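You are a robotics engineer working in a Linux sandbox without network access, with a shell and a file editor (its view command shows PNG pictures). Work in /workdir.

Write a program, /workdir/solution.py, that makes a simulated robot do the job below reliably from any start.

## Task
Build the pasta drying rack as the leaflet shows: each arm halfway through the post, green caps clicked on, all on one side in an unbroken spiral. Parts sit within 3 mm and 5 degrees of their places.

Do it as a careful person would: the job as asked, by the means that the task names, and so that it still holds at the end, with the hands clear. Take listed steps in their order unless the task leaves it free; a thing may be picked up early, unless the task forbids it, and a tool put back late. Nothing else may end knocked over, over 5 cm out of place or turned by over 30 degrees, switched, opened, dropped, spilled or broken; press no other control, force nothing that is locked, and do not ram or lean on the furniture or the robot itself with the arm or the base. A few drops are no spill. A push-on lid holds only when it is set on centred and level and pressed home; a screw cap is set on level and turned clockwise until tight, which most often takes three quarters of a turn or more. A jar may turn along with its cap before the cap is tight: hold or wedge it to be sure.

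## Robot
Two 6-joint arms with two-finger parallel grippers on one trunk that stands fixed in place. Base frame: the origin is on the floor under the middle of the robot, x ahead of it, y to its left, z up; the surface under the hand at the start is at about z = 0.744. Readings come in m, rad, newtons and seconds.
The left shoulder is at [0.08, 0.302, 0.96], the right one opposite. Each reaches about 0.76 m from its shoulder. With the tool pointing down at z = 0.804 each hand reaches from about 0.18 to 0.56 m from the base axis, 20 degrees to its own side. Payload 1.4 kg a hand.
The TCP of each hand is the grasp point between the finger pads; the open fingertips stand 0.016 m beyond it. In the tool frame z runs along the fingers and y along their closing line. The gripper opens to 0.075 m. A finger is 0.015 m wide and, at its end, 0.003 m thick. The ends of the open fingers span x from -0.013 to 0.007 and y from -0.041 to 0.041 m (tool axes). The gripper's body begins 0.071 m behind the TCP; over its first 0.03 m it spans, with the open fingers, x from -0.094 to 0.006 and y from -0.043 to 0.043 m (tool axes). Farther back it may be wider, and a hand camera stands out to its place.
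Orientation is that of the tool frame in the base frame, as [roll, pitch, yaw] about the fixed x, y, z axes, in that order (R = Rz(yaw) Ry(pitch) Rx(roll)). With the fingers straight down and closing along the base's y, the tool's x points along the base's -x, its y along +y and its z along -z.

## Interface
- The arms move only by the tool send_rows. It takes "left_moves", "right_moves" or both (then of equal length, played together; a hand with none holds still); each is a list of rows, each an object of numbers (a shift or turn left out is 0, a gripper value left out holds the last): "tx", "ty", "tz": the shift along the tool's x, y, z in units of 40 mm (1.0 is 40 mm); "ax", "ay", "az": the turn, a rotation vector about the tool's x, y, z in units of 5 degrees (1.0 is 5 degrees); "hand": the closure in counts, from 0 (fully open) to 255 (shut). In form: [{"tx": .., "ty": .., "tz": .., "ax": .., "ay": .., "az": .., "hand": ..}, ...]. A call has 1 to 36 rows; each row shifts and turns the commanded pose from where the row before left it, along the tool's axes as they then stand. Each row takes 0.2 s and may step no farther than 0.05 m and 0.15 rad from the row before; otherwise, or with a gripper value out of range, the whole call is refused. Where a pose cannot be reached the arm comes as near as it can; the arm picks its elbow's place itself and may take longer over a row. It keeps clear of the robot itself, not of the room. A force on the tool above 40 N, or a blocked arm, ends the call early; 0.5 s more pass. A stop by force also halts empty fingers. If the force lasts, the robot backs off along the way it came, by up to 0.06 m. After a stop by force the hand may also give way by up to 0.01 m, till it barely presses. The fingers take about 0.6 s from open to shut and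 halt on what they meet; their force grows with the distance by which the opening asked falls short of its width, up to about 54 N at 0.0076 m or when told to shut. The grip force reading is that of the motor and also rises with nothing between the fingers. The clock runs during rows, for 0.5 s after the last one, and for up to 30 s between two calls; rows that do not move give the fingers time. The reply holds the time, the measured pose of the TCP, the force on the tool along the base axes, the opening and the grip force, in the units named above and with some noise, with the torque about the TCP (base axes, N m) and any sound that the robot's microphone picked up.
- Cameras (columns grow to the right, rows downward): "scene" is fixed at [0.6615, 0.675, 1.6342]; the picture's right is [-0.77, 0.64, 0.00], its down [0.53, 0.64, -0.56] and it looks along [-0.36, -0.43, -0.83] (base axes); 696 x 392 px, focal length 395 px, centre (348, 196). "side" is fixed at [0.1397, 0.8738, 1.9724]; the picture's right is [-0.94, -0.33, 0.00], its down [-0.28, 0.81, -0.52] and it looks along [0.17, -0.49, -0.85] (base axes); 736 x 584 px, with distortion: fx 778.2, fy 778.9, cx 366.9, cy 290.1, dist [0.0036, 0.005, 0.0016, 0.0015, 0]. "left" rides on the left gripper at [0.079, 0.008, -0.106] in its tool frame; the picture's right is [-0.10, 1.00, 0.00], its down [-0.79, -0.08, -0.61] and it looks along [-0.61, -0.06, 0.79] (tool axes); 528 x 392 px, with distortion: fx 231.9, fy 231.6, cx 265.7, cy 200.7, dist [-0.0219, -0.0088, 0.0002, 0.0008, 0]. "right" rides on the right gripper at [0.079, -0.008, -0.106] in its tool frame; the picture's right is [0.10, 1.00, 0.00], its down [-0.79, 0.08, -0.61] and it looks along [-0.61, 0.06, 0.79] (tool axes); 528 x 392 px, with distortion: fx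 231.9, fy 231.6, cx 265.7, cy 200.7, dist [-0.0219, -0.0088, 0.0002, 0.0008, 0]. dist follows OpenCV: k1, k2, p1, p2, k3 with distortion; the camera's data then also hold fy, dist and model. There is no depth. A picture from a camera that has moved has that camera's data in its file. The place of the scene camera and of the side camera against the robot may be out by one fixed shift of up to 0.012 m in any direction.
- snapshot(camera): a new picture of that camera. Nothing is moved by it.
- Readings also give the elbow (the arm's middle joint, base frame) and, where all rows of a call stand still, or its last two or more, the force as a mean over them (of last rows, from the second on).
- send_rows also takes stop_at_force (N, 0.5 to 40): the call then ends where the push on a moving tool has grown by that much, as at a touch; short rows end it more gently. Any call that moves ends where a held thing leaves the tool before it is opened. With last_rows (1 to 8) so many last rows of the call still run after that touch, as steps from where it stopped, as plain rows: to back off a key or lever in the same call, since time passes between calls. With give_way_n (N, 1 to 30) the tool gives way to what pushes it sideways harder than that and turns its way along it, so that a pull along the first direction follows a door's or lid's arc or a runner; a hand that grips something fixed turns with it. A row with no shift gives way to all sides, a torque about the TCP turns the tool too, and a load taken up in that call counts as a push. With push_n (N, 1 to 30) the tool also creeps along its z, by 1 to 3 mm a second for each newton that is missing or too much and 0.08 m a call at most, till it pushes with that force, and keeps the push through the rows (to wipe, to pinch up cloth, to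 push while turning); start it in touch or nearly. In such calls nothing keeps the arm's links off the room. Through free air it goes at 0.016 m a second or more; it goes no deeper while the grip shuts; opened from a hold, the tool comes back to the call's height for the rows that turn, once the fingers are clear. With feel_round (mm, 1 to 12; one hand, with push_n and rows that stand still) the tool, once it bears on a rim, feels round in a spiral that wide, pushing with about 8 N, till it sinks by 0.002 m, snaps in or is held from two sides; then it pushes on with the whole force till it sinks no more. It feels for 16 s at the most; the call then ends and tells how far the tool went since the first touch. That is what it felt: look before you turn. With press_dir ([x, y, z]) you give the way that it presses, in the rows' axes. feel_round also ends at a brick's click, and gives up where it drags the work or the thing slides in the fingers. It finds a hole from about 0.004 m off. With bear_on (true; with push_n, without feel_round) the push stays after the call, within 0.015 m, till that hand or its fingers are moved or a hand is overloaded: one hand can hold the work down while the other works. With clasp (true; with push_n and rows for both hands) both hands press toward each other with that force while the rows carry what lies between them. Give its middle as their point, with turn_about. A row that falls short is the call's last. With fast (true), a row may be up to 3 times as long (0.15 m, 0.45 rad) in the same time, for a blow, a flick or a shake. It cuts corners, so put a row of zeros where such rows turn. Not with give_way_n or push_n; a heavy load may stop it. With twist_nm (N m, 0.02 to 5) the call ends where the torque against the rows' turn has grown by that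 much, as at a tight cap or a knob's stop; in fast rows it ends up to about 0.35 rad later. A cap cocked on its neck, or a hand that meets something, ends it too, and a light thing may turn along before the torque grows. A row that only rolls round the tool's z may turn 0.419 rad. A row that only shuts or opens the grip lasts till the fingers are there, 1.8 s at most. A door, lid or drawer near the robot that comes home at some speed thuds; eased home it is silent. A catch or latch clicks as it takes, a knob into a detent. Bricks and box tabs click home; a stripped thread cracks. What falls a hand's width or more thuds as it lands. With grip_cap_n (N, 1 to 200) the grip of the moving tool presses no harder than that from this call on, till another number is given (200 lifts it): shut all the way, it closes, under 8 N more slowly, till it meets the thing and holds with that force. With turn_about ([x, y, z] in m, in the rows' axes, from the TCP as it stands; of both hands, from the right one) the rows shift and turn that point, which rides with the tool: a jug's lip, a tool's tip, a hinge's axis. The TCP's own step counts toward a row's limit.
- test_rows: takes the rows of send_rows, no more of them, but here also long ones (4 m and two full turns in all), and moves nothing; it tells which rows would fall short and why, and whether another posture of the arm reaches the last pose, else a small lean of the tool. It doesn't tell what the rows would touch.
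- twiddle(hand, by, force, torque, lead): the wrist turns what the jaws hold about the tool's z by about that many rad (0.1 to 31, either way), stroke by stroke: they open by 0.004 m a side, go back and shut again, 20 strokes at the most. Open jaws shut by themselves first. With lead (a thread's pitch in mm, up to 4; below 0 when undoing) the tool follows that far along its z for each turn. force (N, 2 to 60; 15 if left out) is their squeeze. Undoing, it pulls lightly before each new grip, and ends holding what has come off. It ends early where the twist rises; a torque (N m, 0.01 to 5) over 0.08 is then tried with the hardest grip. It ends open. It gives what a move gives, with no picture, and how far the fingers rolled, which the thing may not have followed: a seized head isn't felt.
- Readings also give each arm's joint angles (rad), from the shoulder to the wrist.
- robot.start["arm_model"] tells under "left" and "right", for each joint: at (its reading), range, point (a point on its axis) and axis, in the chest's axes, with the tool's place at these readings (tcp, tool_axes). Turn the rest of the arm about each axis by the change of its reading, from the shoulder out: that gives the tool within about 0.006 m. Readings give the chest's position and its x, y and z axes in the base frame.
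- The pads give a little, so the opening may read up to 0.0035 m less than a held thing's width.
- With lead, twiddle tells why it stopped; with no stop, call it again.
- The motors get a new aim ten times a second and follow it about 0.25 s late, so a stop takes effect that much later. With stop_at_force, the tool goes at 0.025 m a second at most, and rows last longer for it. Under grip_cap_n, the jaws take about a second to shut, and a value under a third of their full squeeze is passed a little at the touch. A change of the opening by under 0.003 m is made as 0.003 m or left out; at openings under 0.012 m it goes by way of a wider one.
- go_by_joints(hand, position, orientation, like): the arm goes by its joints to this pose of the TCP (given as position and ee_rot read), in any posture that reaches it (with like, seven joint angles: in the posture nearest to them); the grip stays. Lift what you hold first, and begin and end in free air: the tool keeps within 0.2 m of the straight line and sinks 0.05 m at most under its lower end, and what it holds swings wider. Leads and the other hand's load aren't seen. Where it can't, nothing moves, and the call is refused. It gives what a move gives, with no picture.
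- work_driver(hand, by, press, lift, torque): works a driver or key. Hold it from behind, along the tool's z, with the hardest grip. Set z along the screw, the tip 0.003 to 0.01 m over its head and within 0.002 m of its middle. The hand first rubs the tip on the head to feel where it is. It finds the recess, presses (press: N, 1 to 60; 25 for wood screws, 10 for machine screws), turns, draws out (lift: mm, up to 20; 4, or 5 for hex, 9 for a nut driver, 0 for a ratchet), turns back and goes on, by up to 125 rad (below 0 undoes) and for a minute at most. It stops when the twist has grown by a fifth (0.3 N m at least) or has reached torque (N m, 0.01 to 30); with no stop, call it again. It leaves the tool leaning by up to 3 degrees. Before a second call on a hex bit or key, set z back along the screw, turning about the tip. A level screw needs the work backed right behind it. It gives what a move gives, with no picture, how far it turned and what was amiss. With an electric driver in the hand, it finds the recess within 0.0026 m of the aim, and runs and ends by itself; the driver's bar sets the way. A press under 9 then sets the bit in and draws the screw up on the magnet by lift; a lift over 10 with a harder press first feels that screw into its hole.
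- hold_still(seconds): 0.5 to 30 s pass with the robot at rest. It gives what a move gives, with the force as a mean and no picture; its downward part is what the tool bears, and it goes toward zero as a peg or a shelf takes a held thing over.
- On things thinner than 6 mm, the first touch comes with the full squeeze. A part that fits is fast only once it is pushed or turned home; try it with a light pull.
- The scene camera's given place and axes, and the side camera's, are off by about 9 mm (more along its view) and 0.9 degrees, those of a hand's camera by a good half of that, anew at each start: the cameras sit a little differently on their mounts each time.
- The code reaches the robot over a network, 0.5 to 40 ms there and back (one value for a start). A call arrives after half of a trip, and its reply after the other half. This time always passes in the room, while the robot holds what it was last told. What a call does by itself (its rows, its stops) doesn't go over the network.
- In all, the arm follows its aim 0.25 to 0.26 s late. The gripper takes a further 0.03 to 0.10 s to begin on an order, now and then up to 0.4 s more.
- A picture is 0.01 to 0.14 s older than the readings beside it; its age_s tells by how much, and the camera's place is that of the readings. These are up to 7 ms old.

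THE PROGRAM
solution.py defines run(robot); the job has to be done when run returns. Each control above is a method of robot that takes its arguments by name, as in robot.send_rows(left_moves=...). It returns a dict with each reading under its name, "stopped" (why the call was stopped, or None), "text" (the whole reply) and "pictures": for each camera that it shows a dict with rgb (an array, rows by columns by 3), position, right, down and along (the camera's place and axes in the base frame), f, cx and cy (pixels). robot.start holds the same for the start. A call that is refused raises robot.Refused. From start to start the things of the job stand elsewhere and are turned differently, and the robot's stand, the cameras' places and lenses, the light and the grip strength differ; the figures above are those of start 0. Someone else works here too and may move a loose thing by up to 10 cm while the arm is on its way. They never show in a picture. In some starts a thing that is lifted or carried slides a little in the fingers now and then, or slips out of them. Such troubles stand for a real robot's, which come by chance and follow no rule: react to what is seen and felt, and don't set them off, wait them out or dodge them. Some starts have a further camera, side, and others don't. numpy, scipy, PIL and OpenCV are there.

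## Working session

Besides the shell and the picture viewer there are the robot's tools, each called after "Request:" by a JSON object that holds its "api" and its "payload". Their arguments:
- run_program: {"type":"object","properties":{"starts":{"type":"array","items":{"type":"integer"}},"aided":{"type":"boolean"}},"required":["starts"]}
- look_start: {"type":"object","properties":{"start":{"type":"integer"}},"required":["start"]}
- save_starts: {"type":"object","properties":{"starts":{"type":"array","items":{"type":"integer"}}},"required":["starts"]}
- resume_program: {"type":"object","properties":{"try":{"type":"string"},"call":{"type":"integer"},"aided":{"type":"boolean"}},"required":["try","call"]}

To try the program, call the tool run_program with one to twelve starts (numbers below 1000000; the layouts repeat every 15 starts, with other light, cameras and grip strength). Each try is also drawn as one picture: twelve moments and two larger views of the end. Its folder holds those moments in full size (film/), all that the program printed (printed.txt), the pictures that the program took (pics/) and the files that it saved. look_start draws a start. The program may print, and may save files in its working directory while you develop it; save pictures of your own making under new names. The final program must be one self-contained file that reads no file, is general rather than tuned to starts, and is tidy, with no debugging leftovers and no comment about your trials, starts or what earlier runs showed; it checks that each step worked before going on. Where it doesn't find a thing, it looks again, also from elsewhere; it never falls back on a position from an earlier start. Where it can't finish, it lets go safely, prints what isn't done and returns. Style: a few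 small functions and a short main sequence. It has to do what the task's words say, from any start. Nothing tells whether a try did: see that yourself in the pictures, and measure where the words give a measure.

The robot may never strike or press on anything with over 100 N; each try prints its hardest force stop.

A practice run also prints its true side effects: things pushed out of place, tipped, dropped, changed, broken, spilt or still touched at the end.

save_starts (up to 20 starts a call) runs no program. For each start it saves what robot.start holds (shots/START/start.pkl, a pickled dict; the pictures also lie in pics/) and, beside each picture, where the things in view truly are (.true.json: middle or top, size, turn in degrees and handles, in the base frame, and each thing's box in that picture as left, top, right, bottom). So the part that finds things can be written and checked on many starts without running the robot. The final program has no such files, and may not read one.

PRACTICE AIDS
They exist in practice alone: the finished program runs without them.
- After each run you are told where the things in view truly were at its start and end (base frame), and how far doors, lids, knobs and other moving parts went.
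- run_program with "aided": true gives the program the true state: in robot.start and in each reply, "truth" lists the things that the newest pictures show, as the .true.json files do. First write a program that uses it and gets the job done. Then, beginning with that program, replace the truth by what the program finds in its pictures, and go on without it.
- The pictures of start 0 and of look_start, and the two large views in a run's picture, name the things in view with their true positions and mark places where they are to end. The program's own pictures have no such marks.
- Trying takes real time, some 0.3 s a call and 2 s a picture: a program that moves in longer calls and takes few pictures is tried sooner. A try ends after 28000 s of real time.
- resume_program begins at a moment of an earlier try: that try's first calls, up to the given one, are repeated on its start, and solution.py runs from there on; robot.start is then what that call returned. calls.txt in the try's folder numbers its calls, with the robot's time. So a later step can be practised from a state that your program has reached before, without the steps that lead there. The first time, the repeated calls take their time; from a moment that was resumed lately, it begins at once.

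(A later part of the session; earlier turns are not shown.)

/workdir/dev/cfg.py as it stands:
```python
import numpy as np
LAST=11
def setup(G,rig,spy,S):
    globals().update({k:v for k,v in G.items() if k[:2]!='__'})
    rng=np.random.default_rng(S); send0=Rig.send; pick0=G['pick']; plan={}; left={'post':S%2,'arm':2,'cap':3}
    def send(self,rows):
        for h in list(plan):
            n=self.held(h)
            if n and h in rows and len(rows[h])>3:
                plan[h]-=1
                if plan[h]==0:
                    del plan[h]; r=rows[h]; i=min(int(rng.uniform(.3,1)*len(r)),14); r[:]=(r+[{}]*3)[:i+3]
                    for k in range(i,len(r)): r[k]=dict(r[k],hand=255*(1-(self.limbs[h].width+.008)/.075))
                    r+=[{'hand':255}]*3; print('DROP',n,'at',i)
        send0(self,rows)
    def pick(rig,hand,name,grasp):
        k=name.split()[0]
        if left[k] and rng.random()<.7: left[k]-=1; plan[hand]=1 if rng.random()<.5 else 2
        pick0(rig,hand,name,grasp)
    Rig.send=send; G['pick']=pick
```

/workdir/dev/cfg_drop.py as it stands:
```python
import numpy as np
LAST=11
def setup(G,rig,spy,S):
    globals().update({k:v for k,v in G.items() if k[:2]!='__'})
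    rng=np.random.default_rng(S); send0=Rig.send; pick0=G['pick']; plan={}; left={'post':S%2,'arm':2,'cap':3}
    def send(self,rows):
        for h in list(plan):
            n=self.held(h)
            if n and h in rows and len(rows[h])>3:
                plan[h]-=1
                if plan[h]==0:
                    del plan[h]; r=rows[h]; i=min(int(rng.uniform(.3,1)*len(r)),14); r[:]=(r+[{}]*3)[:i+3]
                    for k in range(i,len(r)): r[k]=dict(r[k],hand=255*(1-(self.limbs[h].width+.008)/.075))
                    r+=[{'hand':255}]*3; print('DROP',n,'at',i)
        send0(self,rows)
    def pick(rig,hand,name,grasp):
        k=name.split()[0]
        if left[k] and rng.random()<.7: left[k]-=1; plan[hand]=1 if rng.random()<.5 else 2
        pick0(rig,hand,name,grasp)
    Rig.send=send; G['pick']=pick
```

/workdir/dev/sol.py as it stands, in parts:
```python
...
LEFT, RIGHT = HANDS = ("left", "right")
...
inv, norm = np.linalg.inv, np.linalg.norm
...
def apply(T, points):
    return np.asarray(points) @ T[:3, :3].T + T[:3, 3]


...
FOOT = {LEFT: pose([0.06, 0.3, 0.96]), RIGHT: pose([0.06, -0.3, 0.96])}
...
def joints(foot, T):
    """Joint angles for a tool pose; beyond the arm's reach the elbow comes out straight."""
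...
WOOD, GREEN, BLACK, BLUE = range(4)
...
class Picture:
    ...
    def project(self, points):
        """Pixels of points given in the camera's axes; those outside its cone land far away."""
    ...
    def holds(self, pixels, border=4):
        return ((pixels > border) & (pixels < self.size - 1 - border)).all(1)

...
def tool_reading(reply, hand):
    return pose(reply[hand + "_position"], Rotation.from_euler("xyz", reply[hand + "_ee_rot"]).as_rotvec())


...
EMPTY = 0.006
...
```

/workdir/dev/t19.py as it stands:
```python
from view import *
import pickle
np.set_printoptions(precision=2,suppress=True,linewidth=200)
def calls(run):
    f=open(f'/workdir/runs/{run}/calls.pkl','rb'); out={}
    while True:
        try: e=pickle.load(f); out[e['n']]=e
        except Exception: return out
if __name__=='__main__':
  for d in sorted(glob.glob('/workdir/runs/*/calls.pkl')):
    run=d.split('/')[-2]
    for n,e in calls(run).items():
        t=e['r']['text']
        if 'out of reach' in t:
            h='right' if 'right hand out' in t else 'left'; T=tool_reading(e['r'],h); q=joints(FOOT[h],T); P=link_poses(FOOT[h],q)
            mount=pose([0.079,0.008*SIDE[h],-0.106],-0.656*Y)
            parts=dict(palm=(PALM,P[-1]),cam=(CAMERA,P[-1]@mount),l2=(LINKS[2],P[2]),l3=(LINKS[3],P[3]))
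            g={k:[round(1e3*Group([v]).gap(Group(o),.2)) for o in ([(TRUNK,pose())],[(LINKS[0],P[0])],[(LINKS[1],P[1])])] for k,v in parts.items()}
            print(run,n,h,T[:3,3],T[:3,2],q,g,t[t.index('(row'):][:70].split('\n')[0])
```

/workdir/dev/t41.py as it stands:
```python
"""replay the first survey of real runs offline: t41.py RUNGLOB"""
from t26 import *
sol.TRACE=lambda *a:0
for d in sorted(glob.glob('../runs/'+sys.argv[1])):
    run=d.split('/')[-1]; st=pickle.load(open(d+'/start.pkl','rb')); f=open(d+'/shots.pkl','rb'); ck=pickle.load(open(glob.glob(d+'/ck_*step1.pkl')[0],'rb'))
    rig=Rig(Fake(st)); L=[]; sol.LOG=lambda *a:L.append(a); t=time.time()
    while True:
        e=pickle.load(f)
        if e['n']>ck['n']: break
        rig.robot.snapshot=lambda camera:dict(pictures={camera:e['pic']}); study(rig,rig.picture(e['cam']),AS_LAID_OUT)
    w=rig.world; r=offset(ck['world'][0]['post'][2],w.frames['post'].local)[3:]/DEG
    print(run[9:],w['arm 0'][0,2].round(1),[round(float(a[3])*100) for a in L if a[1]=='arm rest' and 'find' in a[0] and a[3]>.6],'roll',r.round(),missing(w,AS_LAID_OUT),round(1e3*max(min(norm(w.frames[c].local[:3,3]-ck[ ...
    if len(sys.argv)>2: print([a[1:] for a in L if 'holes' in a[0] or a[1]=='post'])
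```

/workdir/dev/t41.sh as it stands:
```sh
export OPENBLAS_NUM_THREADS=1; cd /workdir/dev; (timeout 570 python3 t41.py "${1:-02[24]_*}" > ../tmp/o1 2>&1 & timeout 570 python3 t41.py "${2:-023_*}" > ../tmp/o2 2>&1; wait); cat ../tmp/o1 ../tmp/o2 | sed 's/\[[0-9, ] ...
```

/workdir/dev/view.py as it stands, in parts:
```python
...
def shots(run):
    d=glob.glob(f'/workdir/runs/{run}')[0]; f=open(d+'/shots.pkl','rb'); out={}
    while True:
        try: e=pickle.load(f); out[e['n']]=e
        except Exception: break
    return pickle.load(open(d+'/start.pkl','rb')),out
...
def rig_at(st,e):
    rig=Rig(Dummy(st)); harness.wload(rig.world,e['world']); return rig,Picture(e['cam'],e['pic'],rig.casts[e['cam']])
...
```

Request:
{"api": "run_program", "payload": {"starts": [20006,10014,101,202,303,407,508,611], "aided": true}}

```text
start 20006: the program ran to its end; ended at 777 s after 546 calls; force stops 0; side effects: none; picture: runs/025_start20006/film.png
truly, at the start (base frame, m): drying rack base middle [0.552, -0.078, 0.756], turned -95.0 degrees; drying rack post middle [0.451, 0.127, 0.771], turned -104.0 degrees; drying rack arm middle [0.429, -0.296, 0.758], turned -89.0 degrees; drying rack arm middle [0.43, -0.341, 0.758], turned -89.0 degrees; drying rack arm middle [0.43, -0.385, 0.758], turned -89.0 degrees; drying rack arm middle [0.431, -0.431, 0.758], turned -89.0 degrees; drying rack arm middle [0.431, -0.475, 0.758], turned -89.0 degrees; drying rack arm middle [0.432, -0.52, 0.758], turned -89.0 degrees; arm end cap middle [0.359, -0.01, 0.749], turned -82.0 degrees; arm end cap middle [0.398, 0.05, 0.749], turned -100.0 degrees; arm end cap middle [0.512, 0.242, 0.749], turned -162.0 degrees; arm end cap middle [0.464, 0.241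, 0.749], turned 61.0 degrees; arm end cap middle [0.712, 0.256, 0.749], turned -57.0 degrees; arm end cap middle [0.672, 0.132, 0.749], turned 11.0 degrees; dowel rest middle [0.434, -0.408, 0.748], turned -89.0 degrees; post rest middle [0.461, 0.125, 0.754], turned -104.0 degrees
truly, at the end (base frame, m): drying rack base middle [0.5, -0.068, 0.756], turned -111.0 degrees; drying rack post middle [0.5, -0.068, 0.894], turned -110.0 degrees; drying rack arm middle [0.499, -0.073, 0.895], turned -6.0 degrees; drying rack arm middle [0.502, -0.071, 0.919], turned 26.0 degrees; drying rack arm middle [0.503, -0.07, 0.943], turned 53.0 degrees; drying rack arm middle [0.43, -0.43, 0.758], turned -89.0 degrees; drying rack arm middle [0.431, -0.475, 0.758], turned -89.0 degrees; drying rack arm middle [0.431, -0.52, 0.758], turned -89.0 degrees; arm end cap middle [0.448, 0.18, 0.749], turned -53.0 degrees; arm end cap middle [0.397, 0.01, 0.943], turned 53.0 degrees; arm end cap middle [0.513, 0.059, 0.895], turned -6.0 degrees; arm end cap middle [0.464, 0.241, 0.749], turned 61.0 degrees; arm end cap middle [0.443, 0.048, 0.919], turned 26.0 degrees; arm end cap middle [0.672, 0.132, 0.749], turned 11.0 degrees; post rest middle [0.46, 0.124, 0.754], turned -104.0 degrees; dowel rest middle [0.434, -0.407, 0.748], turned -89.0 degrees
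END

start 10014: the program ran to its end; ended at 874 s after 571 calls; force stops 0; side effects: none; picture: runs/025_start10014/film.png
truly, at the start (base frame, m): drying rack base middle [0.577, -0.007, 0.76], turned 99.0 degrees; drying rack post middle [0.448, 0.198, 0.775], turned -83.0 degrees; drying rack arm middle [0.572, -0.227, 0.762], turned -94.0 degrees; drying rack arm middle [0.569, -0.272, 0.762], turned -94.0 degrees; drying rack arm middle [0.565, -0.316, 0.762], turned -94.0 degrees; drying rack arm middle [0.562, -0.361, 0.762], turned -94.0 degrees; drying rack arm middle [0.558, -0.405, 0.762], turned -94.0 degrees; drying rack arm middle [0.555, -0.45, 0.762], turned -94.0 degrees; arm end cap middle [0.443, 0.303, 0.753], turned 27.0 degrees; arm end cap middle [0.477, 0.12, 0.753], turned -157.0 degrees; arm end cap middle [0.509, 0.327, 0.753], turned -166.0 degrees; arm end cap middle [0.409, 0.122, 0.753], turned 173.0 degrees; arm end cap middle [0.526, 0.123, 0.753], turned 166.0 degrees; arm end cap middle [0.438, 0.393, 0.753], turned 170.0 degrees; post rest middle [0.458, 0.198, 0.758], turned -83.0 degrees; white burr ring middle [0.477, -0.686, 0.751], turned -84.0 degrees
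truly, at the end (base frame, m): drying rack base middle [0.529, 0.003, 0.76], turned 67.0 degrees; drying rack post middle [0.53, 0.003, 0.898], turned -112.0 degrees; drying rack arm middle [0.573, -0.227, 0.761], turned -94.0 degrees; drying rack arm middle [0.529, -0.001, 0.899], turned -7.0 degrees; drying rack arm middle [0.532, -0.001, 0.923], turned 24.0 degrees; drying rack arm middle [0.534, 0.0, 0.947], turned 51.0 degrees; drying rack arm middle [0.559, -0.406, 0.762], turned -94.0 degrees; drying rack arm middle [0.555, -0.451, 0.761], turned -94.0 degrees; arm end cap middle [0.43, 0.084, 0.947], turned 51.0 degrees; arm end cap middle [0.638, 0.1, 0.752], turned 79.0 degrees; arm end cap middle [0.546, 0.131, 0.899], turned 173.0 degrees; arm end cap middle [0.562, 0.339, 0.751], turned -91.0 degrees; arm end cap middle [0.512, 0.26, 0.751], turned 165.0 degrees; arm end cap middle [0.479, 0.121, 0.923], turned -156.0 degrees; post rest middle [0.458, 0.198, 0.758], turned -83.0 degrees; dowel rest middle [0.568, -0.339, 0.752], turned -94.0 degrees
END

start 101: the program ran to its end; ended at 1141 s after 852 calls; force stops 0; side effects: none; picture: runs/025_start101/film.png
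truly, at the start (base frame, m): drying rack base middle [0.552, -0.078, 0.76], turned -95.0 degrees; drying rack post middle [0.451, 0.127, 0.775], turned -104.0 degrees; drying rack arm middle [0.429, -0.296, 0.762], turned -89.0 degrees; drying rack arm middle [0.43, -0.341, 0.762], turned -89.0 degrees; drying rack arm middle [0.43, -0.385, 0.762], turned -89.0 degrees; drying rack arm middle [0.431, -0.431, 0.762], turned -89.0 degrees; drying rack arm middle [0.431, -0.475, 0.762], turned -89.0 degrees; drying rack arm middle [0.432, -0.52, 0.762], turned -89.0 degrees; arm end cap middle [0.359, -0.01, 0.753], turned -82.0 degrees; arm end cap middle [0.398, 0.05, 0.753], turned -100.0 degrees; arm end cap middle [0.512, 0.242, 0.753], turned -162.0 degrees; arm end cap middle [0.464, 0.241, 0.753], turned 61.0 degrees; arm end cap middle [0.712, 0.256, 0.753], turned -57.0 degrees; arm end cap middle [0.672, 0.132, 0.753], turned 11.0 degrees; dowel rest middle [0.434, -0.408, 0.752], turned -89.0 degrees; post rest middle [0.461, 0.125, 0.759], turned -104.0 degrees
truly, at the end (base frame, m): drying rack base middle [0.49, -0.062, 0.76], turned -23.0 degrees; drying rack post middle [0.49, -0.062, 0.899], turned 69.0 degrees; drying rack arm middle [0.492, -0.066, 0.924], turned 25.0 degrees; drying rack arm middle [0.49, -0.068, 0.9], turned -6.0 degrees; drying rack arm middle [0.494, -0.065, 0.948], turned 53.0 degrees; drying rack arm middle [0.43, -0.432, 0.762], turned -89.0 degrees; drying rack arm middle [0.431, -0.476, 0.762], turned -89.0 degrees; drying rack arm middle [0.432, -0.521, 0.762], turned -89.0 degrees; arm end cap middle [0.469, 0.176, 0.752], turned -109.0 degrees; arm end cap middle [0.504, 0.064, 0.9], turned -6.0 degrees; arm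 end cap middle [0.492, 0.172, 0.753], turned -136.0 degrees; arm end cap middle [0.388, 0.015, 0.948], turned 53.0 degrees; arm end cap middle [0.436, 0.055, 0.924], turned 25.0 degrees; arm end cap middle [0.672, 0.132, 0.753], turned 11.0 degrees; post rest middle [0.46, 0.124, 0.759], turned -104.0 degrees; dowel rest middle [0.434, -0.409, 0.752], turned -89.0 degrees
END

start 202: the program ran to its end; ended at 825 s after 590 calls; force stops 0; side effects: none; picture: runs/025_start202/film.png
truly, at the start (base frame, m): drying rack base middle [0.601, -0.087, 0.755], turned 82.0 degrees; drying rack post middle [0.531, 0.155, 0.77], turned -88.0 degrees; drying rack arm middle [0.532, -0.264, 0.757], turned -88.0 degrees; drying rack arm middle [0.534, -0.309, 0.757], turned -88.0 degrees; drying rack arm middle [0.536, -0.353, 0.757], turned -88.0 degrees; drying rack arm middle [0.537, -0.399, 0.757], turned -88.0 degrees; drying rack arm middle [0.539, -0.443, 0.757], turned -88.0 degrees; drying rack arm middle [0.541, -0.488, 0.757], turned -88.0 degrees; arm end cap middle [0.611, 0.084, 0.748], turned -45.0 degrees; arm end cap middle [0.696, 0.256, 0.748], turned -148.0 degrees; arm end cap middle [0.613, 0.389, 0.748], turned 151.0 degrees; arm end cap middle [0.544, 0.243, 0.748], turned -66.0 degrees; arm end cap middle [0.426, 0.378, 0.748], turned 28.0 degrees; arm end cap middle [0.425, 0.26, 0.748], turned 36.0 degrees; brass grinder nut middle [0.493, -0.631, 0.745], turned -92.0 degrees; white burr ring middle [0.409, -0.722, 0.746], turned -92.0 degrees
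truly, at the end (base frame, m): drying rack base middle [0.491, -0.028, 0.755], turned 69.0 degrees; drying rack post middle [0.491, -0.028, 0.893], turned -109.0 degrees; drying rack arm middle [0.491, -0.032, 0.894], turned -5.0 degrees; drying rack arm middle [0.513, -0.22, 0.754], turned -38.0 degrees; drying rack arm middle [0.517, -0.268, 0.754], turned -46.0 degrees; drying rack arm middle [0.537, -0.398, 0.757], turned -88.0 degrees; drying rack arm middle [0.492, -0.03, 0.918], turned 27.0 degrees; drying rack arm middle [0.497, -0.032, 0.942], turned 54.0 degrees; arm end cap middle [0.64, 0.21, 0.747], turned -156.0 degrees; arm end cap middle [0.696, 0.256, 0.748], turned -148.0 degrees; arm end cap middle [0.502, 0.101, 0.894], turned 175.0 degrees; arm end cap middle [0.544, 0.243, 0.748], turned -66.0 degrees; arm end cap middle [0.431, 0.088, 0.918], turned 27.0 degrees; arm end cap middle [0.389, 0.047, 0.942], turned 54.0 degrees; post rest middle [0.541, 0.157, 0.753], turned -88.0 degrees; dowel rest middle [0.54, -0.376, 0.747], turned -88.0 degrees
END

start 303: the program ran to its end; ended at 1122 s after 742 calls; force stops 0; side effects: none; picture: runs/025_start303/film.png
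truly, at the start (base frame, m): drying rack base middle [0.588, 0.039, 0.761], turned -67.0 degrees; drying rack post middle [0.503, 0.268, 0.776], turned -104.0 degrees; drying rack arm middle [0.515, -0.176, 0.763], turned -94.0 degrees; drying rack arm middle [0.512, -0.221, 0.763], turned -94.0 degrees; drying rack arm middle [0.509, -0.265, 0.763], turned -94.0 degrees; drying rack arm middle [0.505, -0.311, 0.763], turned -94.0 degrees; drying rack arm middle [0.502, -0.355, 0.763], turned -94.0 degrees; drying rack arm middle [0.498, -0.4, 0.763], turned -94.0 degrees; arm end cap middle [0.601, 0.349, 0.754], turned -89.0 degrees; arm end cap middle [0.661, 0.364, 0.754], turned 138.0 degrees; arm end cap middle [0.409, 0.204, 0.754], turned 86.0 degrees; arm end cap middle [0.477, 0.447, 0.754], turned 28.0 degrees; arm end cap middle [0.547, 0.402, 0.754], turned -179.0 degrees; arm end cap middle [0.816, 0.335, 0.754], turned 152.0 degrees; white burr ring middle [0.39, -0.635, 0.752], turned -96.0 degrees; brass grinder nut middle [0.479, -0.548, 0.752], turned -96.0 degrees
truly, at the end (base frame, m): 
END

start 407: the program ran to its end; ended at 249 s after 161 calls; force stops 0; side effects: grinder salt nut was pushed out of place; grinder salt nut is still touched; picture: runs/025_start407/film.png
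truly, at the start (base frame, m): drying rack base middle [0.566, 0.045, 0.759], turned 1.0 degrees; drying rack post middle [0.525, 0.253, 0.774], turned -86.0 degrees; drying rack arm middle [0.602, -0.121, 0.761], turned -81.0 degrees; drying rack arm middle [0.609, -0.166, 0.761], turned -81.0 degrees; drying rack arm middle [0.616, -0.209, 0.761], turned -81.0 degrees; drying rack arm middle [0.624, -0.254, 0.761], turned -81.0 degrees; drying rack arm middle [0.631, -0.298, 0.761], turned -81.0 degrees; drying rack arm middle [0.638, -0.342, 0.761], turned -81.0 degrees; arm end cap middle [0.458, 0.428, 0.752], turned -79.0 degrees; arm end cap middle [0.626, 0.328, 0.752], turned -48.0 degrees; arm end cap middle [0.426, 0.088, 0.752], turned -4.0 degrees; arm end cap middle [0.562, 0.329, 0.752], turned -153.0 degrees; arm end cap middle [0.597, 0.189, 0.752], turned 119.0 degrees; arm end cap middle [0.447, 0.181, 0.752], turned 39.0 degrees; white burr ring middle [0.5, -0.636, 0.75], turned -86.0 degrees; brass grinder nut middle [0.573, -0.536, 0.749], turned -86.0 degrees
truly, at the end (base frame, m): drying rack base middle [0.566, 0.045, 0.759], turned 1.0 degrees; drying rack post middle [0.525, 0.253, 0.774], turned -86.0 degrees; drying rack arm middle [0.602, -0.121, 0.761], turned -81.0 degrees; drying rack arm middle [0.609, -0.166, 0.761], turned -81.0 degrees; drying rack arm middle [0.616, -0.209, 0.761], turned -81.0 degrees; drying rack arm middle [0.624, -0.254, 0.761], turned -81.0 degrees; drying rack arm middle [0.631, -0.298, 0.761], turned -81.0 degrees; drying rack arm middle [0.638, -0.342, 0.761], turned -81.0 degrees; arm end cap middle [0.458, 0.428, 0.752], turned -79.0 degrees; arm end cap middle [0.626, 0.328, 0.752], turned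 -48.0 degrees; arm end cap middle [0.565, 0.046, 0.759], turned 169.0 degrees; arm end cap middle [0.562, 0.329, 0.752], turned -153.0 degrees; arm end cap middle [0.517, 0.358, 0.752], turned 131.0 degrees; arm end cap middle [0.47, 0.166, 0.751], turned 70.0 degrees; brass grinder nut middle [0.57, -0.538, 0.793], turned -87.0 degrees; pale grinder crown middle [0.598, -0.614, 0.76], turned -86.0 degrees
FAILED step 1 Setback(NoWay('no way to put down cap 0'))

start 508: the program ran to its end; ended at 860 s after 569 calls; force stops 0; side effects: none; picture: runs/025_start508/film.png
truly, at the start (base frame, m): drying rack base middle [0.429, -0.028, 0.753], turned 54.0 degrees; drying rack post middle [0.419, 0.16, 0.768], turned -84.0 degrees; drying rack arm middle [0.447, -0.236, 0.755], turned -74.0 degrees; drying rack arm middle [0.459, -0.279, 0.755], turned -74.0 degrees; drying rack arm middle [0.471, -0.322, 0.755], turned -74.0 degrees; drying rack arm middle [0.484, -0.366, 0.755], turned -74.0 degrees; drying rack arm middle [0.496, -0.408, 0.755], turned -74.0 degrees; drying rack arm middle [0.508, -0.452, 0.755], turned -74.0 degrees; arm end cap middle [0.34, 0.261, 0.746], turned -99.0 degrees; arm end cap middle [0.541, 0.269, 0.746], turned -84.0 degrees; arm end cap middle [0.592, 0.219, 0.746], turned 14.0 degrees; arm end cap middle [0.391, 0.257, 0.746], turned -23.0 degrees; arm end cap middle [0.604, 0.025, 0.746], turned -92.0 degrees; arm end cap middle [0.248, 0.374, 0.746], turned -139.0 degrees; dowel rest middle [0.481, -0.343, 0.745], turned -74.0 degrees; post rest middle [0.428, 0.161, 0.752], turned -84.0 degrees
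truly, at the end (base frame, m): drying rack base middle [0.449, -0.019, 0.753], turned 70.0 degrees; drying rack post middle [0.45, -0.019, 0.892], turned -108.0 degrees; drying rack arm middle [0.44, -0.22, 0.752], turned -68.0 degrees; drying rack arm middle [0.458, -0.272, 0.758], turned -71.0 degrees; drying rack arm middle [0.403, -0.196, 0.776], turned -31.0 degrees; drying rack arm middle [0.45, -0.023, 0.893], turned -1.0 degrees; drying rack arm middle [0.452, -0.023, 0.917], turned 28.0 degrees; drying rack arm middle [0.454, -0.022, 0.941], turned 56.0 degrees; arm end cap middle [0.39, 0.094, 0.917], turned 28.0 degrees; arm end cap middle [0.452, 0.11, 0.893], turned -1.0 degrees; arm end cap middle [0.635, 0.075, 0.745], turned 44.0 degrees; arm end cap middle [0.343, 0.053, 0.941], turned 56.0 degrees; arm end cap middle [0.519, 0.357, 0.746], turned -65.0 degrees; arm end cap middle [0.248, 0.374, 0.746], turned -139.0 degrees; post rest middle [0.428, 0.161, 0.752], turned -84.0 degrees; dowel rest middle [0.481, -0.34, 0.745], turned -75.0 degrees
END

start 611: the program ran to its end; ended at 820 s after 589 calls; force stops 0; side effects: none; picture: runs/025_start611/film.png
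truly, at the start (base frame, m): drying rack base middle [0.552, -0.078, 0.764], turned -95.0 degrees; drying rack post middle [0.451, 0.127, 0.779], turned -104.0 degrees; drying rack arm middle [0.429, -0.296, 0.766], turned -89.0 degrees; drying rack arm middle [0.43, -0.341, 0.766], turned -89.0 degrees; drying rack arm middle [0.43, -0.385, 0.766], turned -89.0 degrees; drying rack arm middle [0.431, -0.431, 0.766], turned -89.0 degrees; drying rack arm middle [0.431, -0.475, 0.766], turned -89.0 degrees; drying rack arm middle [0.432, -0.52, 0.766], turned -89.0 degrees; arm end cap middle [0.359, -0.01, 0.757], turned -82.0 degrees; arm end cap middle [0.398, 0.05, 0.757], turned -100.0 degrees; arm end cap middle [0.512, 0.242, 0.757], turned -162.0 degrees; arm end cap middle [0.464, 0.241, 0.757], turned 61.0 degrees; arm end cap middle [0.712, 0.256, 0.757], turned -57.0 degrees; arm end cap middle [0.672, 0.132, 0.757], turned 11.0 degrees; dowel rest middle [0.434, -0.408, 0.756], turned -89.0 degrees; post rest middle [0.461, 0.125, 0.763], turned -104.0 degrees
truly, at the end (base frame, m): drying rack base middle [0.488, -0.065, 0.764], turned -110.0 degrees; drying rack post middle [0.488, -0.065, 0.903], turned -109.0 degrees; drying rack arm middle [0.487, -0.071, 0.904], turned -4.0 degrees; drying rack arm middle [0.49, -0.069, 0.928], turned 27.0 degrees; drying rack arm middle [0.491, -0.067, 0.952], turned 54.0 degrees; drying rack arm middle [0.431, -0.431, 0.766], turned -89.0 degrees; drying rack arm middle [0.432, -0.475, 0.766], turned -89.0 degrees; drying rack arm middle [0.432, -0.52, 0.766], turned -89.0 degrees; arm end cap middle [0.498, 0.062, 0.904], turned -4.0 degrees; arm end cap middle [0.514, 0.338, 0.757], turned -64.0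 degrees; arm end cap middle [0.43, 0.049, 0.928], turned -153.0 degrees; arm end cap middle [0.384, 0.011, 0.952], turned -126.0 degrees; arm end cap middle [0.557, 0.32, 0.757], turned -47.0 degrees; arm end cap middle [0.672, 0.132, 0.757], turned 11.0 degrees; post rest middle [0.461, 0.125, 0.763], turned -104.0 degrees; dowel rest middle [0.434, -0.408, 0.756], turned -89.0 degrees
END
```

```bash
cd /workdir
cat > dev/rep2.sh <<'E'
#!/bin/bash
for d in /workdir/runs/$1_*; do echo -n "== ${d##*start}: "; awk '/^STEP/{s=$2} /#[0-9]/{match($0,/#[0-9]+/); n=substr($0,RSTART,RLENGTH)} /SETBACK|NO VIEW|  slid|forget|flip/ && s>0 {printf "s%s%s %s; ", s, n, $0}' $d/out.txt | sed -E "s/SETBACK //g; s/Setback//g; s/'//g; s/\[[^]]*\]//g; s/slipped out of the (l|r)[a-z]* hand/SLIP/g; s/ +/ /g; s/(\.[0-9]{2})[0-9]+/\1/g; s/did not show where expected/UNSEEN/g"; echo; done
E
bash dev/rep2.sh 025
```

```text
== 10014: s1#32 (cap 5 SLIP) ; s1#34 (the left arm did not get where it was sent) ; s1#41 forget cap 5; s1#73 (cap 1 SLIP) ; s4#174 (arm 0 SLIP) ; s4#180 flip arm 0 0.64 1; s4#199 (arm 1 SLIP) ; s4#206 flip arm 0 0.72 1; s4#206 flip arm 1 0.85 1; s4#211 flip arm 1 0.87 1; s8#367 (cap 0 SLIP) ; s8#369 (the left arm did not get where it was sent) ; s8#374 forget arm 0; s9#444 (the left arm did not get where it was sent) ; 
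== 101: s1#52 (cap 5 SLIP) ; s1#54 (the left arm did not get where it was sent) ; s1#59 forget cap 4; s1#90 (cap 1 SLIP) ; s2#121 (post SLIP) ; s2#123 (the left arm did not get where it was sent) ; s2#129 flip post 0.60 1; s2#344 (post and base did not go together) ; s5#519 (arm 1 SLIP) ; s5#526 forget arm 1; s7#612 (arm 2 SLIP) ; s7#618 forget arm 2; s8#671 (cap 0 SLIP) ; 
== 20006: s1#31 (cap 0 SLIP) ; s1#73 (cap 4 SLIP) ; s1#99 (cap 4 SLIP) ; s1#101 (the left arm did not get where it was sent) ; s6#268 (arm 1 SLIP) ; s7#326 (arm 2 SLIP) ; 
== 202: s1#30 (cap 4 SLIP) ; s1#54 (cap 4 SLIP) ; s1#79 (cap 4 SLIP) ; s1#81 (the left arm did not get where it was sent) ; s6#230 (arm 1 SLIP) ; s6#233 (the right arm did not get where it was sent) ; s6#255 (arm 2 SLIP) ; s6#258 (the right arm did not get where it was sent) ; s6#266 flip arm 2 0.73 1; s6#270 flip arm 1 0.85 1; 
== 303: s2#31 (post SLIP) ; s2#50 (the left arm did not get where it was sent) ; s4#114 (arm 0 SLIP) ; s4#117 (the right arm did not get where it was sent) ; s4#123 flip arm 0 0.78 1; s4#125 flip arm 0 0.75 1; s4#127 flip arm 0 0.77 1; s4#141 (arm 1 SLIP) ; s4#144 (the right arm did not get where it was sent) ; s4#150 forget arm 0; s4#152 flip arm 0 0.84 1; s4#152 flip arm 1 0.73 1; s4#237 (cap 3 SLIP) ; s4#250 forget arm 0; s4#250 flip arm 1 0.82 1; s4#257 flip arm 0 0.76 1; s6#389 (arm 3 SLIP) ; s6#396 flip arm 0 0.57 1; s6#397 flip arm 0 0.89 1; s6#397 flip arm 1 0.90 1; s6#399 forget arm 1; s6#409 flip arm 1 0.80 1; s6#418 forget arm 3; s6#421 forget arm 3; s8#511 (cap 0 SLIP) ; s8#513 (the left arm did not get where it was sent) ; s8#518 flip arm 3 0.62 1; s8#540 (cap 1 SLIP) ; s8#545 slid arm 0 0.73 -3.23; 
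== 407: s1#30 (cap 1 SLIP) ; s1#36 forget cap 1; s1#51 (cap 1 SLIP) ; s1#73 (cap 0 SLIP) ; s1#75 (the left arm did not get where it was sent) ; s1#81 forget cap 0; s1#105 (not found: cap 0) ; s1#111 forget cap 0; s1#161 NoWay(no way to put down cap 0) ; 
== 508: s4#97 (arm 0 SLIP) ; s4#100 (the right arm did not get where it was sent) ; s4#106 flip arm 0 0.67 1; s4#125 (arm 2 SLIP) ; s4#131 flip arm 0 0.86 1; s4#131 flip arm 2 0.49 1; s8#315 (cap 0 SLIP) ; s8#322 flip arm 0 0.84 1; s8#322 forget arm 2; s8#324 forget arm 2; s8#355 (cap 0 SLIP) ; s8#357 (the left arm did not get where it was sent) ; s8#369 flip arm 2 0.90 1; s8#377 slid arm 5 0.9 -0.03; s8#392 (cap 0 SLIP) ; 
== 611: s1#61 (cap 2 SLIP) ; s1#70 (the left arm did not get where it was sent) ; s1#93 (cap 2 SLIP) ; s1#124 (cap 2 SLIP) ; s4#221 (arm 0 SLIP) ; s4#227 flip arm 0 0.85 1; s4#229 forget arm 0; s4#244 (arm 0 SLIP) ; s4#247 (the right arm did not get where it was sent) ; s4#253 flip arm 0 0.89 1; 
```

```bash
cd /workdir; awk '/#12[0-9] /,/#420 /' runs/025_start101/out.txt | grep -E "holes|dab|best|SETBACK|post miss" | cut -c1-170 | head -50; cat dev/at.sh; bash dev/at.sh 025_start10014 436 447 | cut -c1-200
```

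```text
  best seat the post (25, 2)
SETBACK Setback('post slipped out of the left hand') ['mount_post', 'seat_post', 'travel', 'follow', 'drive', 'send', 'send']
SETBACK Setback('the left arm did not get where it was sent') ['recover', 'free_hands', 'let_go', 'withdraw', 'glide', 'follow']
   holes 5 1.05 0.9 -0.56
   holes 0 1.14 1.14 -0.72
   holes 10 1.05 0.9 -0.53
   holes 5 1.05 0.9 -0.53
   holes 0 1.2 1.2 -0.7
  best take the post (9, 6)
  best seat the post (25, 2)
   dab [-8.8 -3.7 -1.7] [-9.1 -3.5 -1.2] [-8.1 -3.3 -1.7] [-8.9 -2.7 -2.2  2.  -3.4  0.9]
   dab [-9.8 -3.8 -1.7] [-10.2  -3.9  -1.3] [-9.3 -3.7 -1.1] [-9.3 -3.4 -2.3  2.  -3.3  0.9]
   dab [-9.4 -5.  -1.9] [-10.5  -4.7  -0.9] [-9.9 -4.4 -1. ] [-10.2  -4.3  -2.2   2.4  -3.5   0.9]
   dab [-9.4 -3.7 -2.7] [-9.4 -3.6 -2.2] [-9.  -3.2 -2.1] [-9.5 -3.1 -2.2  2.4 -3.5  0.6]
   dab [-12.   -2.8  -2.1] [-12.2  -2.7  -1.9] [-11.5  -3.1  -1.7] [-11.8  -2.1  -2.3   2.   -3.6   1.3]
   dab [-10.2  -3.5  -2.7] [-10.4  -4.3  -1.4] [-8.5 -4.3 -1.7] [-10.1  -4.1  -2.4   2.2  -3.9   1.4]
   dab [-13.   -2.3  -2.3] [-12.4  -2.5  -1.7] [-12.1  -2.3  -1.7] [-12.2  -1.9  -2.4   2.7  -3.7   1.4]
   dab [-14.8  -4.5  -2.7] [-15.6  -4.   -2.4] [-14.7  -4.5  -2.3] [-14.8  -4.5  -2.6   2.4  -4.1   1.3]
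   dab [-11.7  -2.2  -2.2] [-11.4  -2.2  -1.8] [-10.9  -1.7  -1.8] [-10.5  -1.4  -2.3   2.4  -4.    1. ]
   dab [-15.8  -3.5  -2.1] [-16.2  -3.   -1.6] [-16.2  -2.9  -2.1] [-16.3  -2.5  -2.8   2.8  -4.1   1.8]
   dab [-12.7  -3.8  -2.1] [-13.1  -4.1  -2. ] [-11.6  -4.1  -2.1] [-13.1  -4.2  -2.5   2.5  -4.6   1.7]
   dab [-13.6  -1.8  -3.1] [-13.5  -2.3  -2.5] [-13.   -2.4  -2.2] [-13.5  -1.9  -2.5   2.7  -4.5   1.9]
SETBACK Setback('post and base did not go together') ['mount_post', 'seat_post', 'feel_in']
  best hand over post (18, -2)
  best take over post (15, -4)
  best seat the post (21, 6)
   dab [-0.1  0.5 -1.8] [-0.   1.  -1.1] [ -6.1 -11.4  19.8] [-1.9 -0.3 18.6 -0.4 -0.4 -0.4]
post miss [-0.1  0.3  1.4 -0.1  0.2 -0.8]
  best hold the post (13, 8)
  best take an arm (16, 2)
#!/bin/bash
# at.sh RUN FROM TO : log lines between two call numbers
awk -v a=$2 -v b=$3 '/#[0-9]+/{match($0,/#[0-9]+/); n=substr($0,RSTART+1,RLENGTH-1)+0} n>=a && n<=b' /workdir/runs/$1/out.txt | sed 's/  */ /g; s/send //' | cut -c1-${4:-170}
 #436 t690 l n2 [ 416.1 53.8 1048. ] F [0.7, 1.6, -1.2] w 0.0436
 #437 t694 l n17 [419.8 392.3 810.2] F [0.4, -0.8, 0.4] w 0.0436
 see#438 left b:100 | b[0,-1,-1]y36t0
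 #439 t696 l n5 [432.1 398. 788.2] F [2.0, 0.2, 0.4] w 0.0436
 see#440 left | 
 #441 t698 l n5 [436.7 397.9 763.9] F [-1.9, -0.6, 0.3] w 0.0436
 settle left [-0.1 0.2 -0.5]
 #442 t699 l n2 [436.7 398.3 763.9] F [-2.1, -0.7, 0.5] w 0.0188
 #443 t700 l n6 [435.8 397.6 813.3] F [1.8, -0.3, -2.6] w 0.0188
 best put on cap 3 (16, -1)
 #444 t704 l n15 [555.8 182.3 940.2] F [-6.5, -2.6, 0.7] w 0.0188
SETBACK Setback('the left arm did not get where it was sent') ['mount_cap', 'press_cap', 'travel', 'follow']
 #445 t705 r n1 [ 277.3 -377.7 1062.9] F [-1.0, 1.0, -1.9] w 0.0436
 #446 t706 go_b l n0 [555.9 182.8 941. ] F [1.0, -0.2, -0.5] w 0.0188
 #447 t709 l n14 [ 282.4 383. 1061.3] F [2.0, 1.4, 3.4] w 0.0188
```

```bash
cd /workdir/dev; python3 - <<'E'
from t19 import calls
from cal import *
for run,ns in(('025_start101',(165,170,175,180,300)),('025_start10014',(444,))):
    C=calls(run)
    for n in ns:
        n=max(k for k in C if k<=n); c=C[n]; print(run,n,np.array(c['r']['left_joint angles'])[:7].round(2),joints(FOOT[LEFT],tool_reading(c['r'],LEFT)).round(2),joints(FOOT[LEFT],c['aim'][LEFT]).round(2),c['r']['left_ft_force'])
from view import *
st,S=shots('025_start407')
for n in sorted(S):
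    if 100<n<135:
        rig,p=rig_at(st,S[n]); w=rig.world; o=[]
        for P in ([.573,-.536,.755],w['cap 3'][:3,3]):
            px=p.project(apply(inv(w[p.camera]),[P]))
            if p.holds(px)[0]:
                x,y=px[0].astype(int); g=p.material[y-6:y+7,x-6:x+7,GREEN]; o.append((p.rgb[y-6:y+7,x-6:x+7][g>.8].mean(0).round().tolist(),int((g>.8).sum())))
            else: o.append(None)
        print(n,p.camera[:5],round(rig.casts[S[n]['cam']],2),o)
E
```

```text
025_start101 165 [ 0.42  0.83  0.    1.28  0.41  0.86 -0.73] [-0.42  0.83 -0.3   0.41 -0.72  0.73] [-0.42  0.84 -0.31  0.43 -0.72  0.73] [-3.1, 0.6, -0.5]
025_start101 170 [ 0.42  0.83  0.    1.28  0.41  0.86 -0.73] [-0.42  0.83 -0.3   0.41 -0.72  0.73] [-0.42  0.84 -0.31  0.43 -0.72  0.73] [-3.1, 0.5, 0.5]
025_start101 175 [ 0.42  0.83  0.    1.28  0.41  0.86 -0.73] [-0.42  0.83 -0.3   0.41 -0.72  0.73] [-0.42  0.84 -0.31  0.43 -0.72  0.73] [-2.9, 0.2, 0.5]
025_start101 180 [ 0.42  0.83  0.    1.28  0.41  0.86 -0.73] [-0.42  0.83 -0.3   0.41 -0.72  0.73] [-0.42  0.84 -0.31  0.43 -0.72  0.73] [-3.5, 0.4, 0.2]
025_start101 300 [ 0.42  0.83  0.    1.28  0.41  0.86 -0.73] [-0.42  0.83 -0.3   0.41 -0.72  0.73] [-0.42  0.84 -0.31  0.43 -0.72  0.73] [-3.7, 0.3, 0.0]
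025_start10014 444 [-0.1   1.18  0.    0.77  1.15  0.2   0.63] [ 0.1   1.18 -0.8   1.15 -1.37 -0.63] [ 0.1   1.17 -0.76  1.1  -1.38 -0.67] [-6.5, -2.6, 0.7]
101 right 0.03 [([94.0, 76.0, 34.0], 27), None]
103 left  -0.14 [None, None]
105 right 0.03 [None, None]
110 scene 0.02 [None, ([70.0, 119.0, 91.0], 38)]
111 side  -0.1 [([nan, nan, nan], 0), ([53.0, 105.0, 79.0], 169)]
112 left  -0.14 [None, ([42.0, 73.0, 68.0], 67)]
113 right 0.03 [([102.0, 85.0, 40.0], 22), None]
115 left  -0.14 [None, ([44.0, 75.0, 69.0], 79)]
117 right 0.03 [([74.0, 58.0, 24.0], 36), ([60.0, 90.0, 77.0], 52)]
119 left  -0.14 [([47.0, 40.0, 18.0], 10), None]
121 right 0.03 [None, ([55.0, 87.0, 74.0], 66)]
123 left  -0.14 [None, ([45.0, 84.0, 68.0], 153)]
125 right 0.03 [([105.0, 82.0, 34.0], 82), None]
129 right 0.03 [([95.0, 73.0, 28.0], 157), None]
131 right 0.03 [([94.0, 72.0, 28.0], 158), None]
133 right 0.03 [([102.0, 79.0, 31.0], 141), None]<stdin>:15: RuntimeWarning: Mean of empty slice.
numpy/_core/_methods.py:136: RuntimeWarning: invalid value encountered in divide
  ret = um.true_divide(
```

```bash
cd /workdir; bash dev/at.sh 025_start101 142 178 150 | grep -v "settle" | awk 'NR<22 || NR>28'; bash dev/at.sh 025_start101 158 170 | grep settle | tr -d '\n'
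```

```text
 see#142 right b:98 p:96 | b[6,1,-1]y-95t0 p[4,-1,-1]y58t90
 #143 t231 r n5 [ 336.5 -205.4 762.8] F [0.3, -1.8, 5.5] w 0.0679
 #144 t232 r n1 [ 336.5 -205.3 762.8] F [0.3, 0.0, 4.0] w 0.0679
 #145 t232 r n1 [ 336.6 -205.2 762.5] F [-1.5, -0.6, 5.5] w 0.0679
 #146 t233 r n1 [ 336.5 -205. 762.4] F [0.5, -2.4, 8.2] w 0.0679
 #147 t234 r n1 [ 336.4 -205.2 762.5] F [1.7, -1.0, 8.9] w 0.0679
 #148 t234 r n1 [ 336.4 -205. 762.5] F [0.3, -2.3, 10.3] w 0.0679
 #149 t235 r n1 [ 336.4 -205.1 762.5] F [2.1, -1.5, 9.7] w 0.0679
 #150 t236 r n1 [ 336.1 -205.1 762.4] F [-1.4, -1.9, 10.6] w 0.0679
 #151 t237 r n1 [ 336.4 -205.6 762.5] F [1.6, -0.3, 9.4] w 0.0679
 #152 t237 r n1 [ 336.2 -205.1 762.5] F [1.6, -2.2, 9.0] w 0.0679
 #153 t238 r n1 [ 336.2 -205. 762.4] F [-0.2, -1.8, 10.5] w 0.0679
 #154 t239 r n2 [ 332.7 -208.1 760.4] F [1.5, -1.5, 9.6] w 0.0374
 #155 t241 r n6 [ 331. -207.3 802.8] F [0.0, -0.6, -2.5] w 0.0374
 best seat the post (25, 2)
 #156 t243 go_b r n0 [ 333.4 -209.1 801.5] F [-0.9, 0.0, -0.5] w 0.0374
 #157 t248 r n23 [555.8 -73. 946.1] F [-6.3, 0.5, -1.4] w 0.0371
 see#158 right p:73 | p[3,1,-1]y90t20
 #159 t253 l n17 [463.4 -78.4 877.3] F [-3.7, 5.9, 0.1] w 0.0437
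 see#160 left b:78 p:79 | b[1,1,-1]y-93t0 p[2,1,0]y89t19
 #161 t255 r n9 [571.4 -74.9 946.1] F [-1.3, 0.1, -2.2] w 0.0371
 #169 t264 r n1 [574.6 -74.5 940.5] F [-2.5, 0.6, -0.1] w 0.0371
 #170 t265 r n1 [574.1 -73.6 940.3] F [0.3, -0.1, -0.3] w 0.0371
 #171 t266 r n1 [574.7 -74.6 940.1] F [-4.8, 0.6, 1.6] w 0.0371
 #172 t267 r n1 [574.5 -74.1 940.5] F [-3.3, 0.0, -0.6] w 0.0371
 #173 t268 r n1 [574.5 -74.1 940.5] F [-1.2, -0.2, -0.6] w 0.0371
 #174 t269 r n1 [574.5 -74.1 940.5] F [-1.7, 0.0, -0.9] w 0.0371
 #175 t269 r n1 [575.2 -74.1 940.5] F [-0.8, 0.2, 0.3] w 0.0371
 #176 t270 r n1 [574.9 -74.1 940.3] F [-1.8, 0.5, 0.8] w 0.0371
 #177 t271 r n1 [574.8 -73.9 939.8] F [-4.9, 0.2, 4.2] w 0.0371
 #178 t273 r n6 [575.5 -73. 940.3] F [4.1, -0.3, 3.7] w 0.0371
 settle right [-9.8 -2.1 0.7] settle right [-9.5 -2.6 0.8] settle right [-9.7 -3.3 1.1] settle right [-9.5 -3.2 1.1] settle right [-9.1 -3.5 1.3]
```

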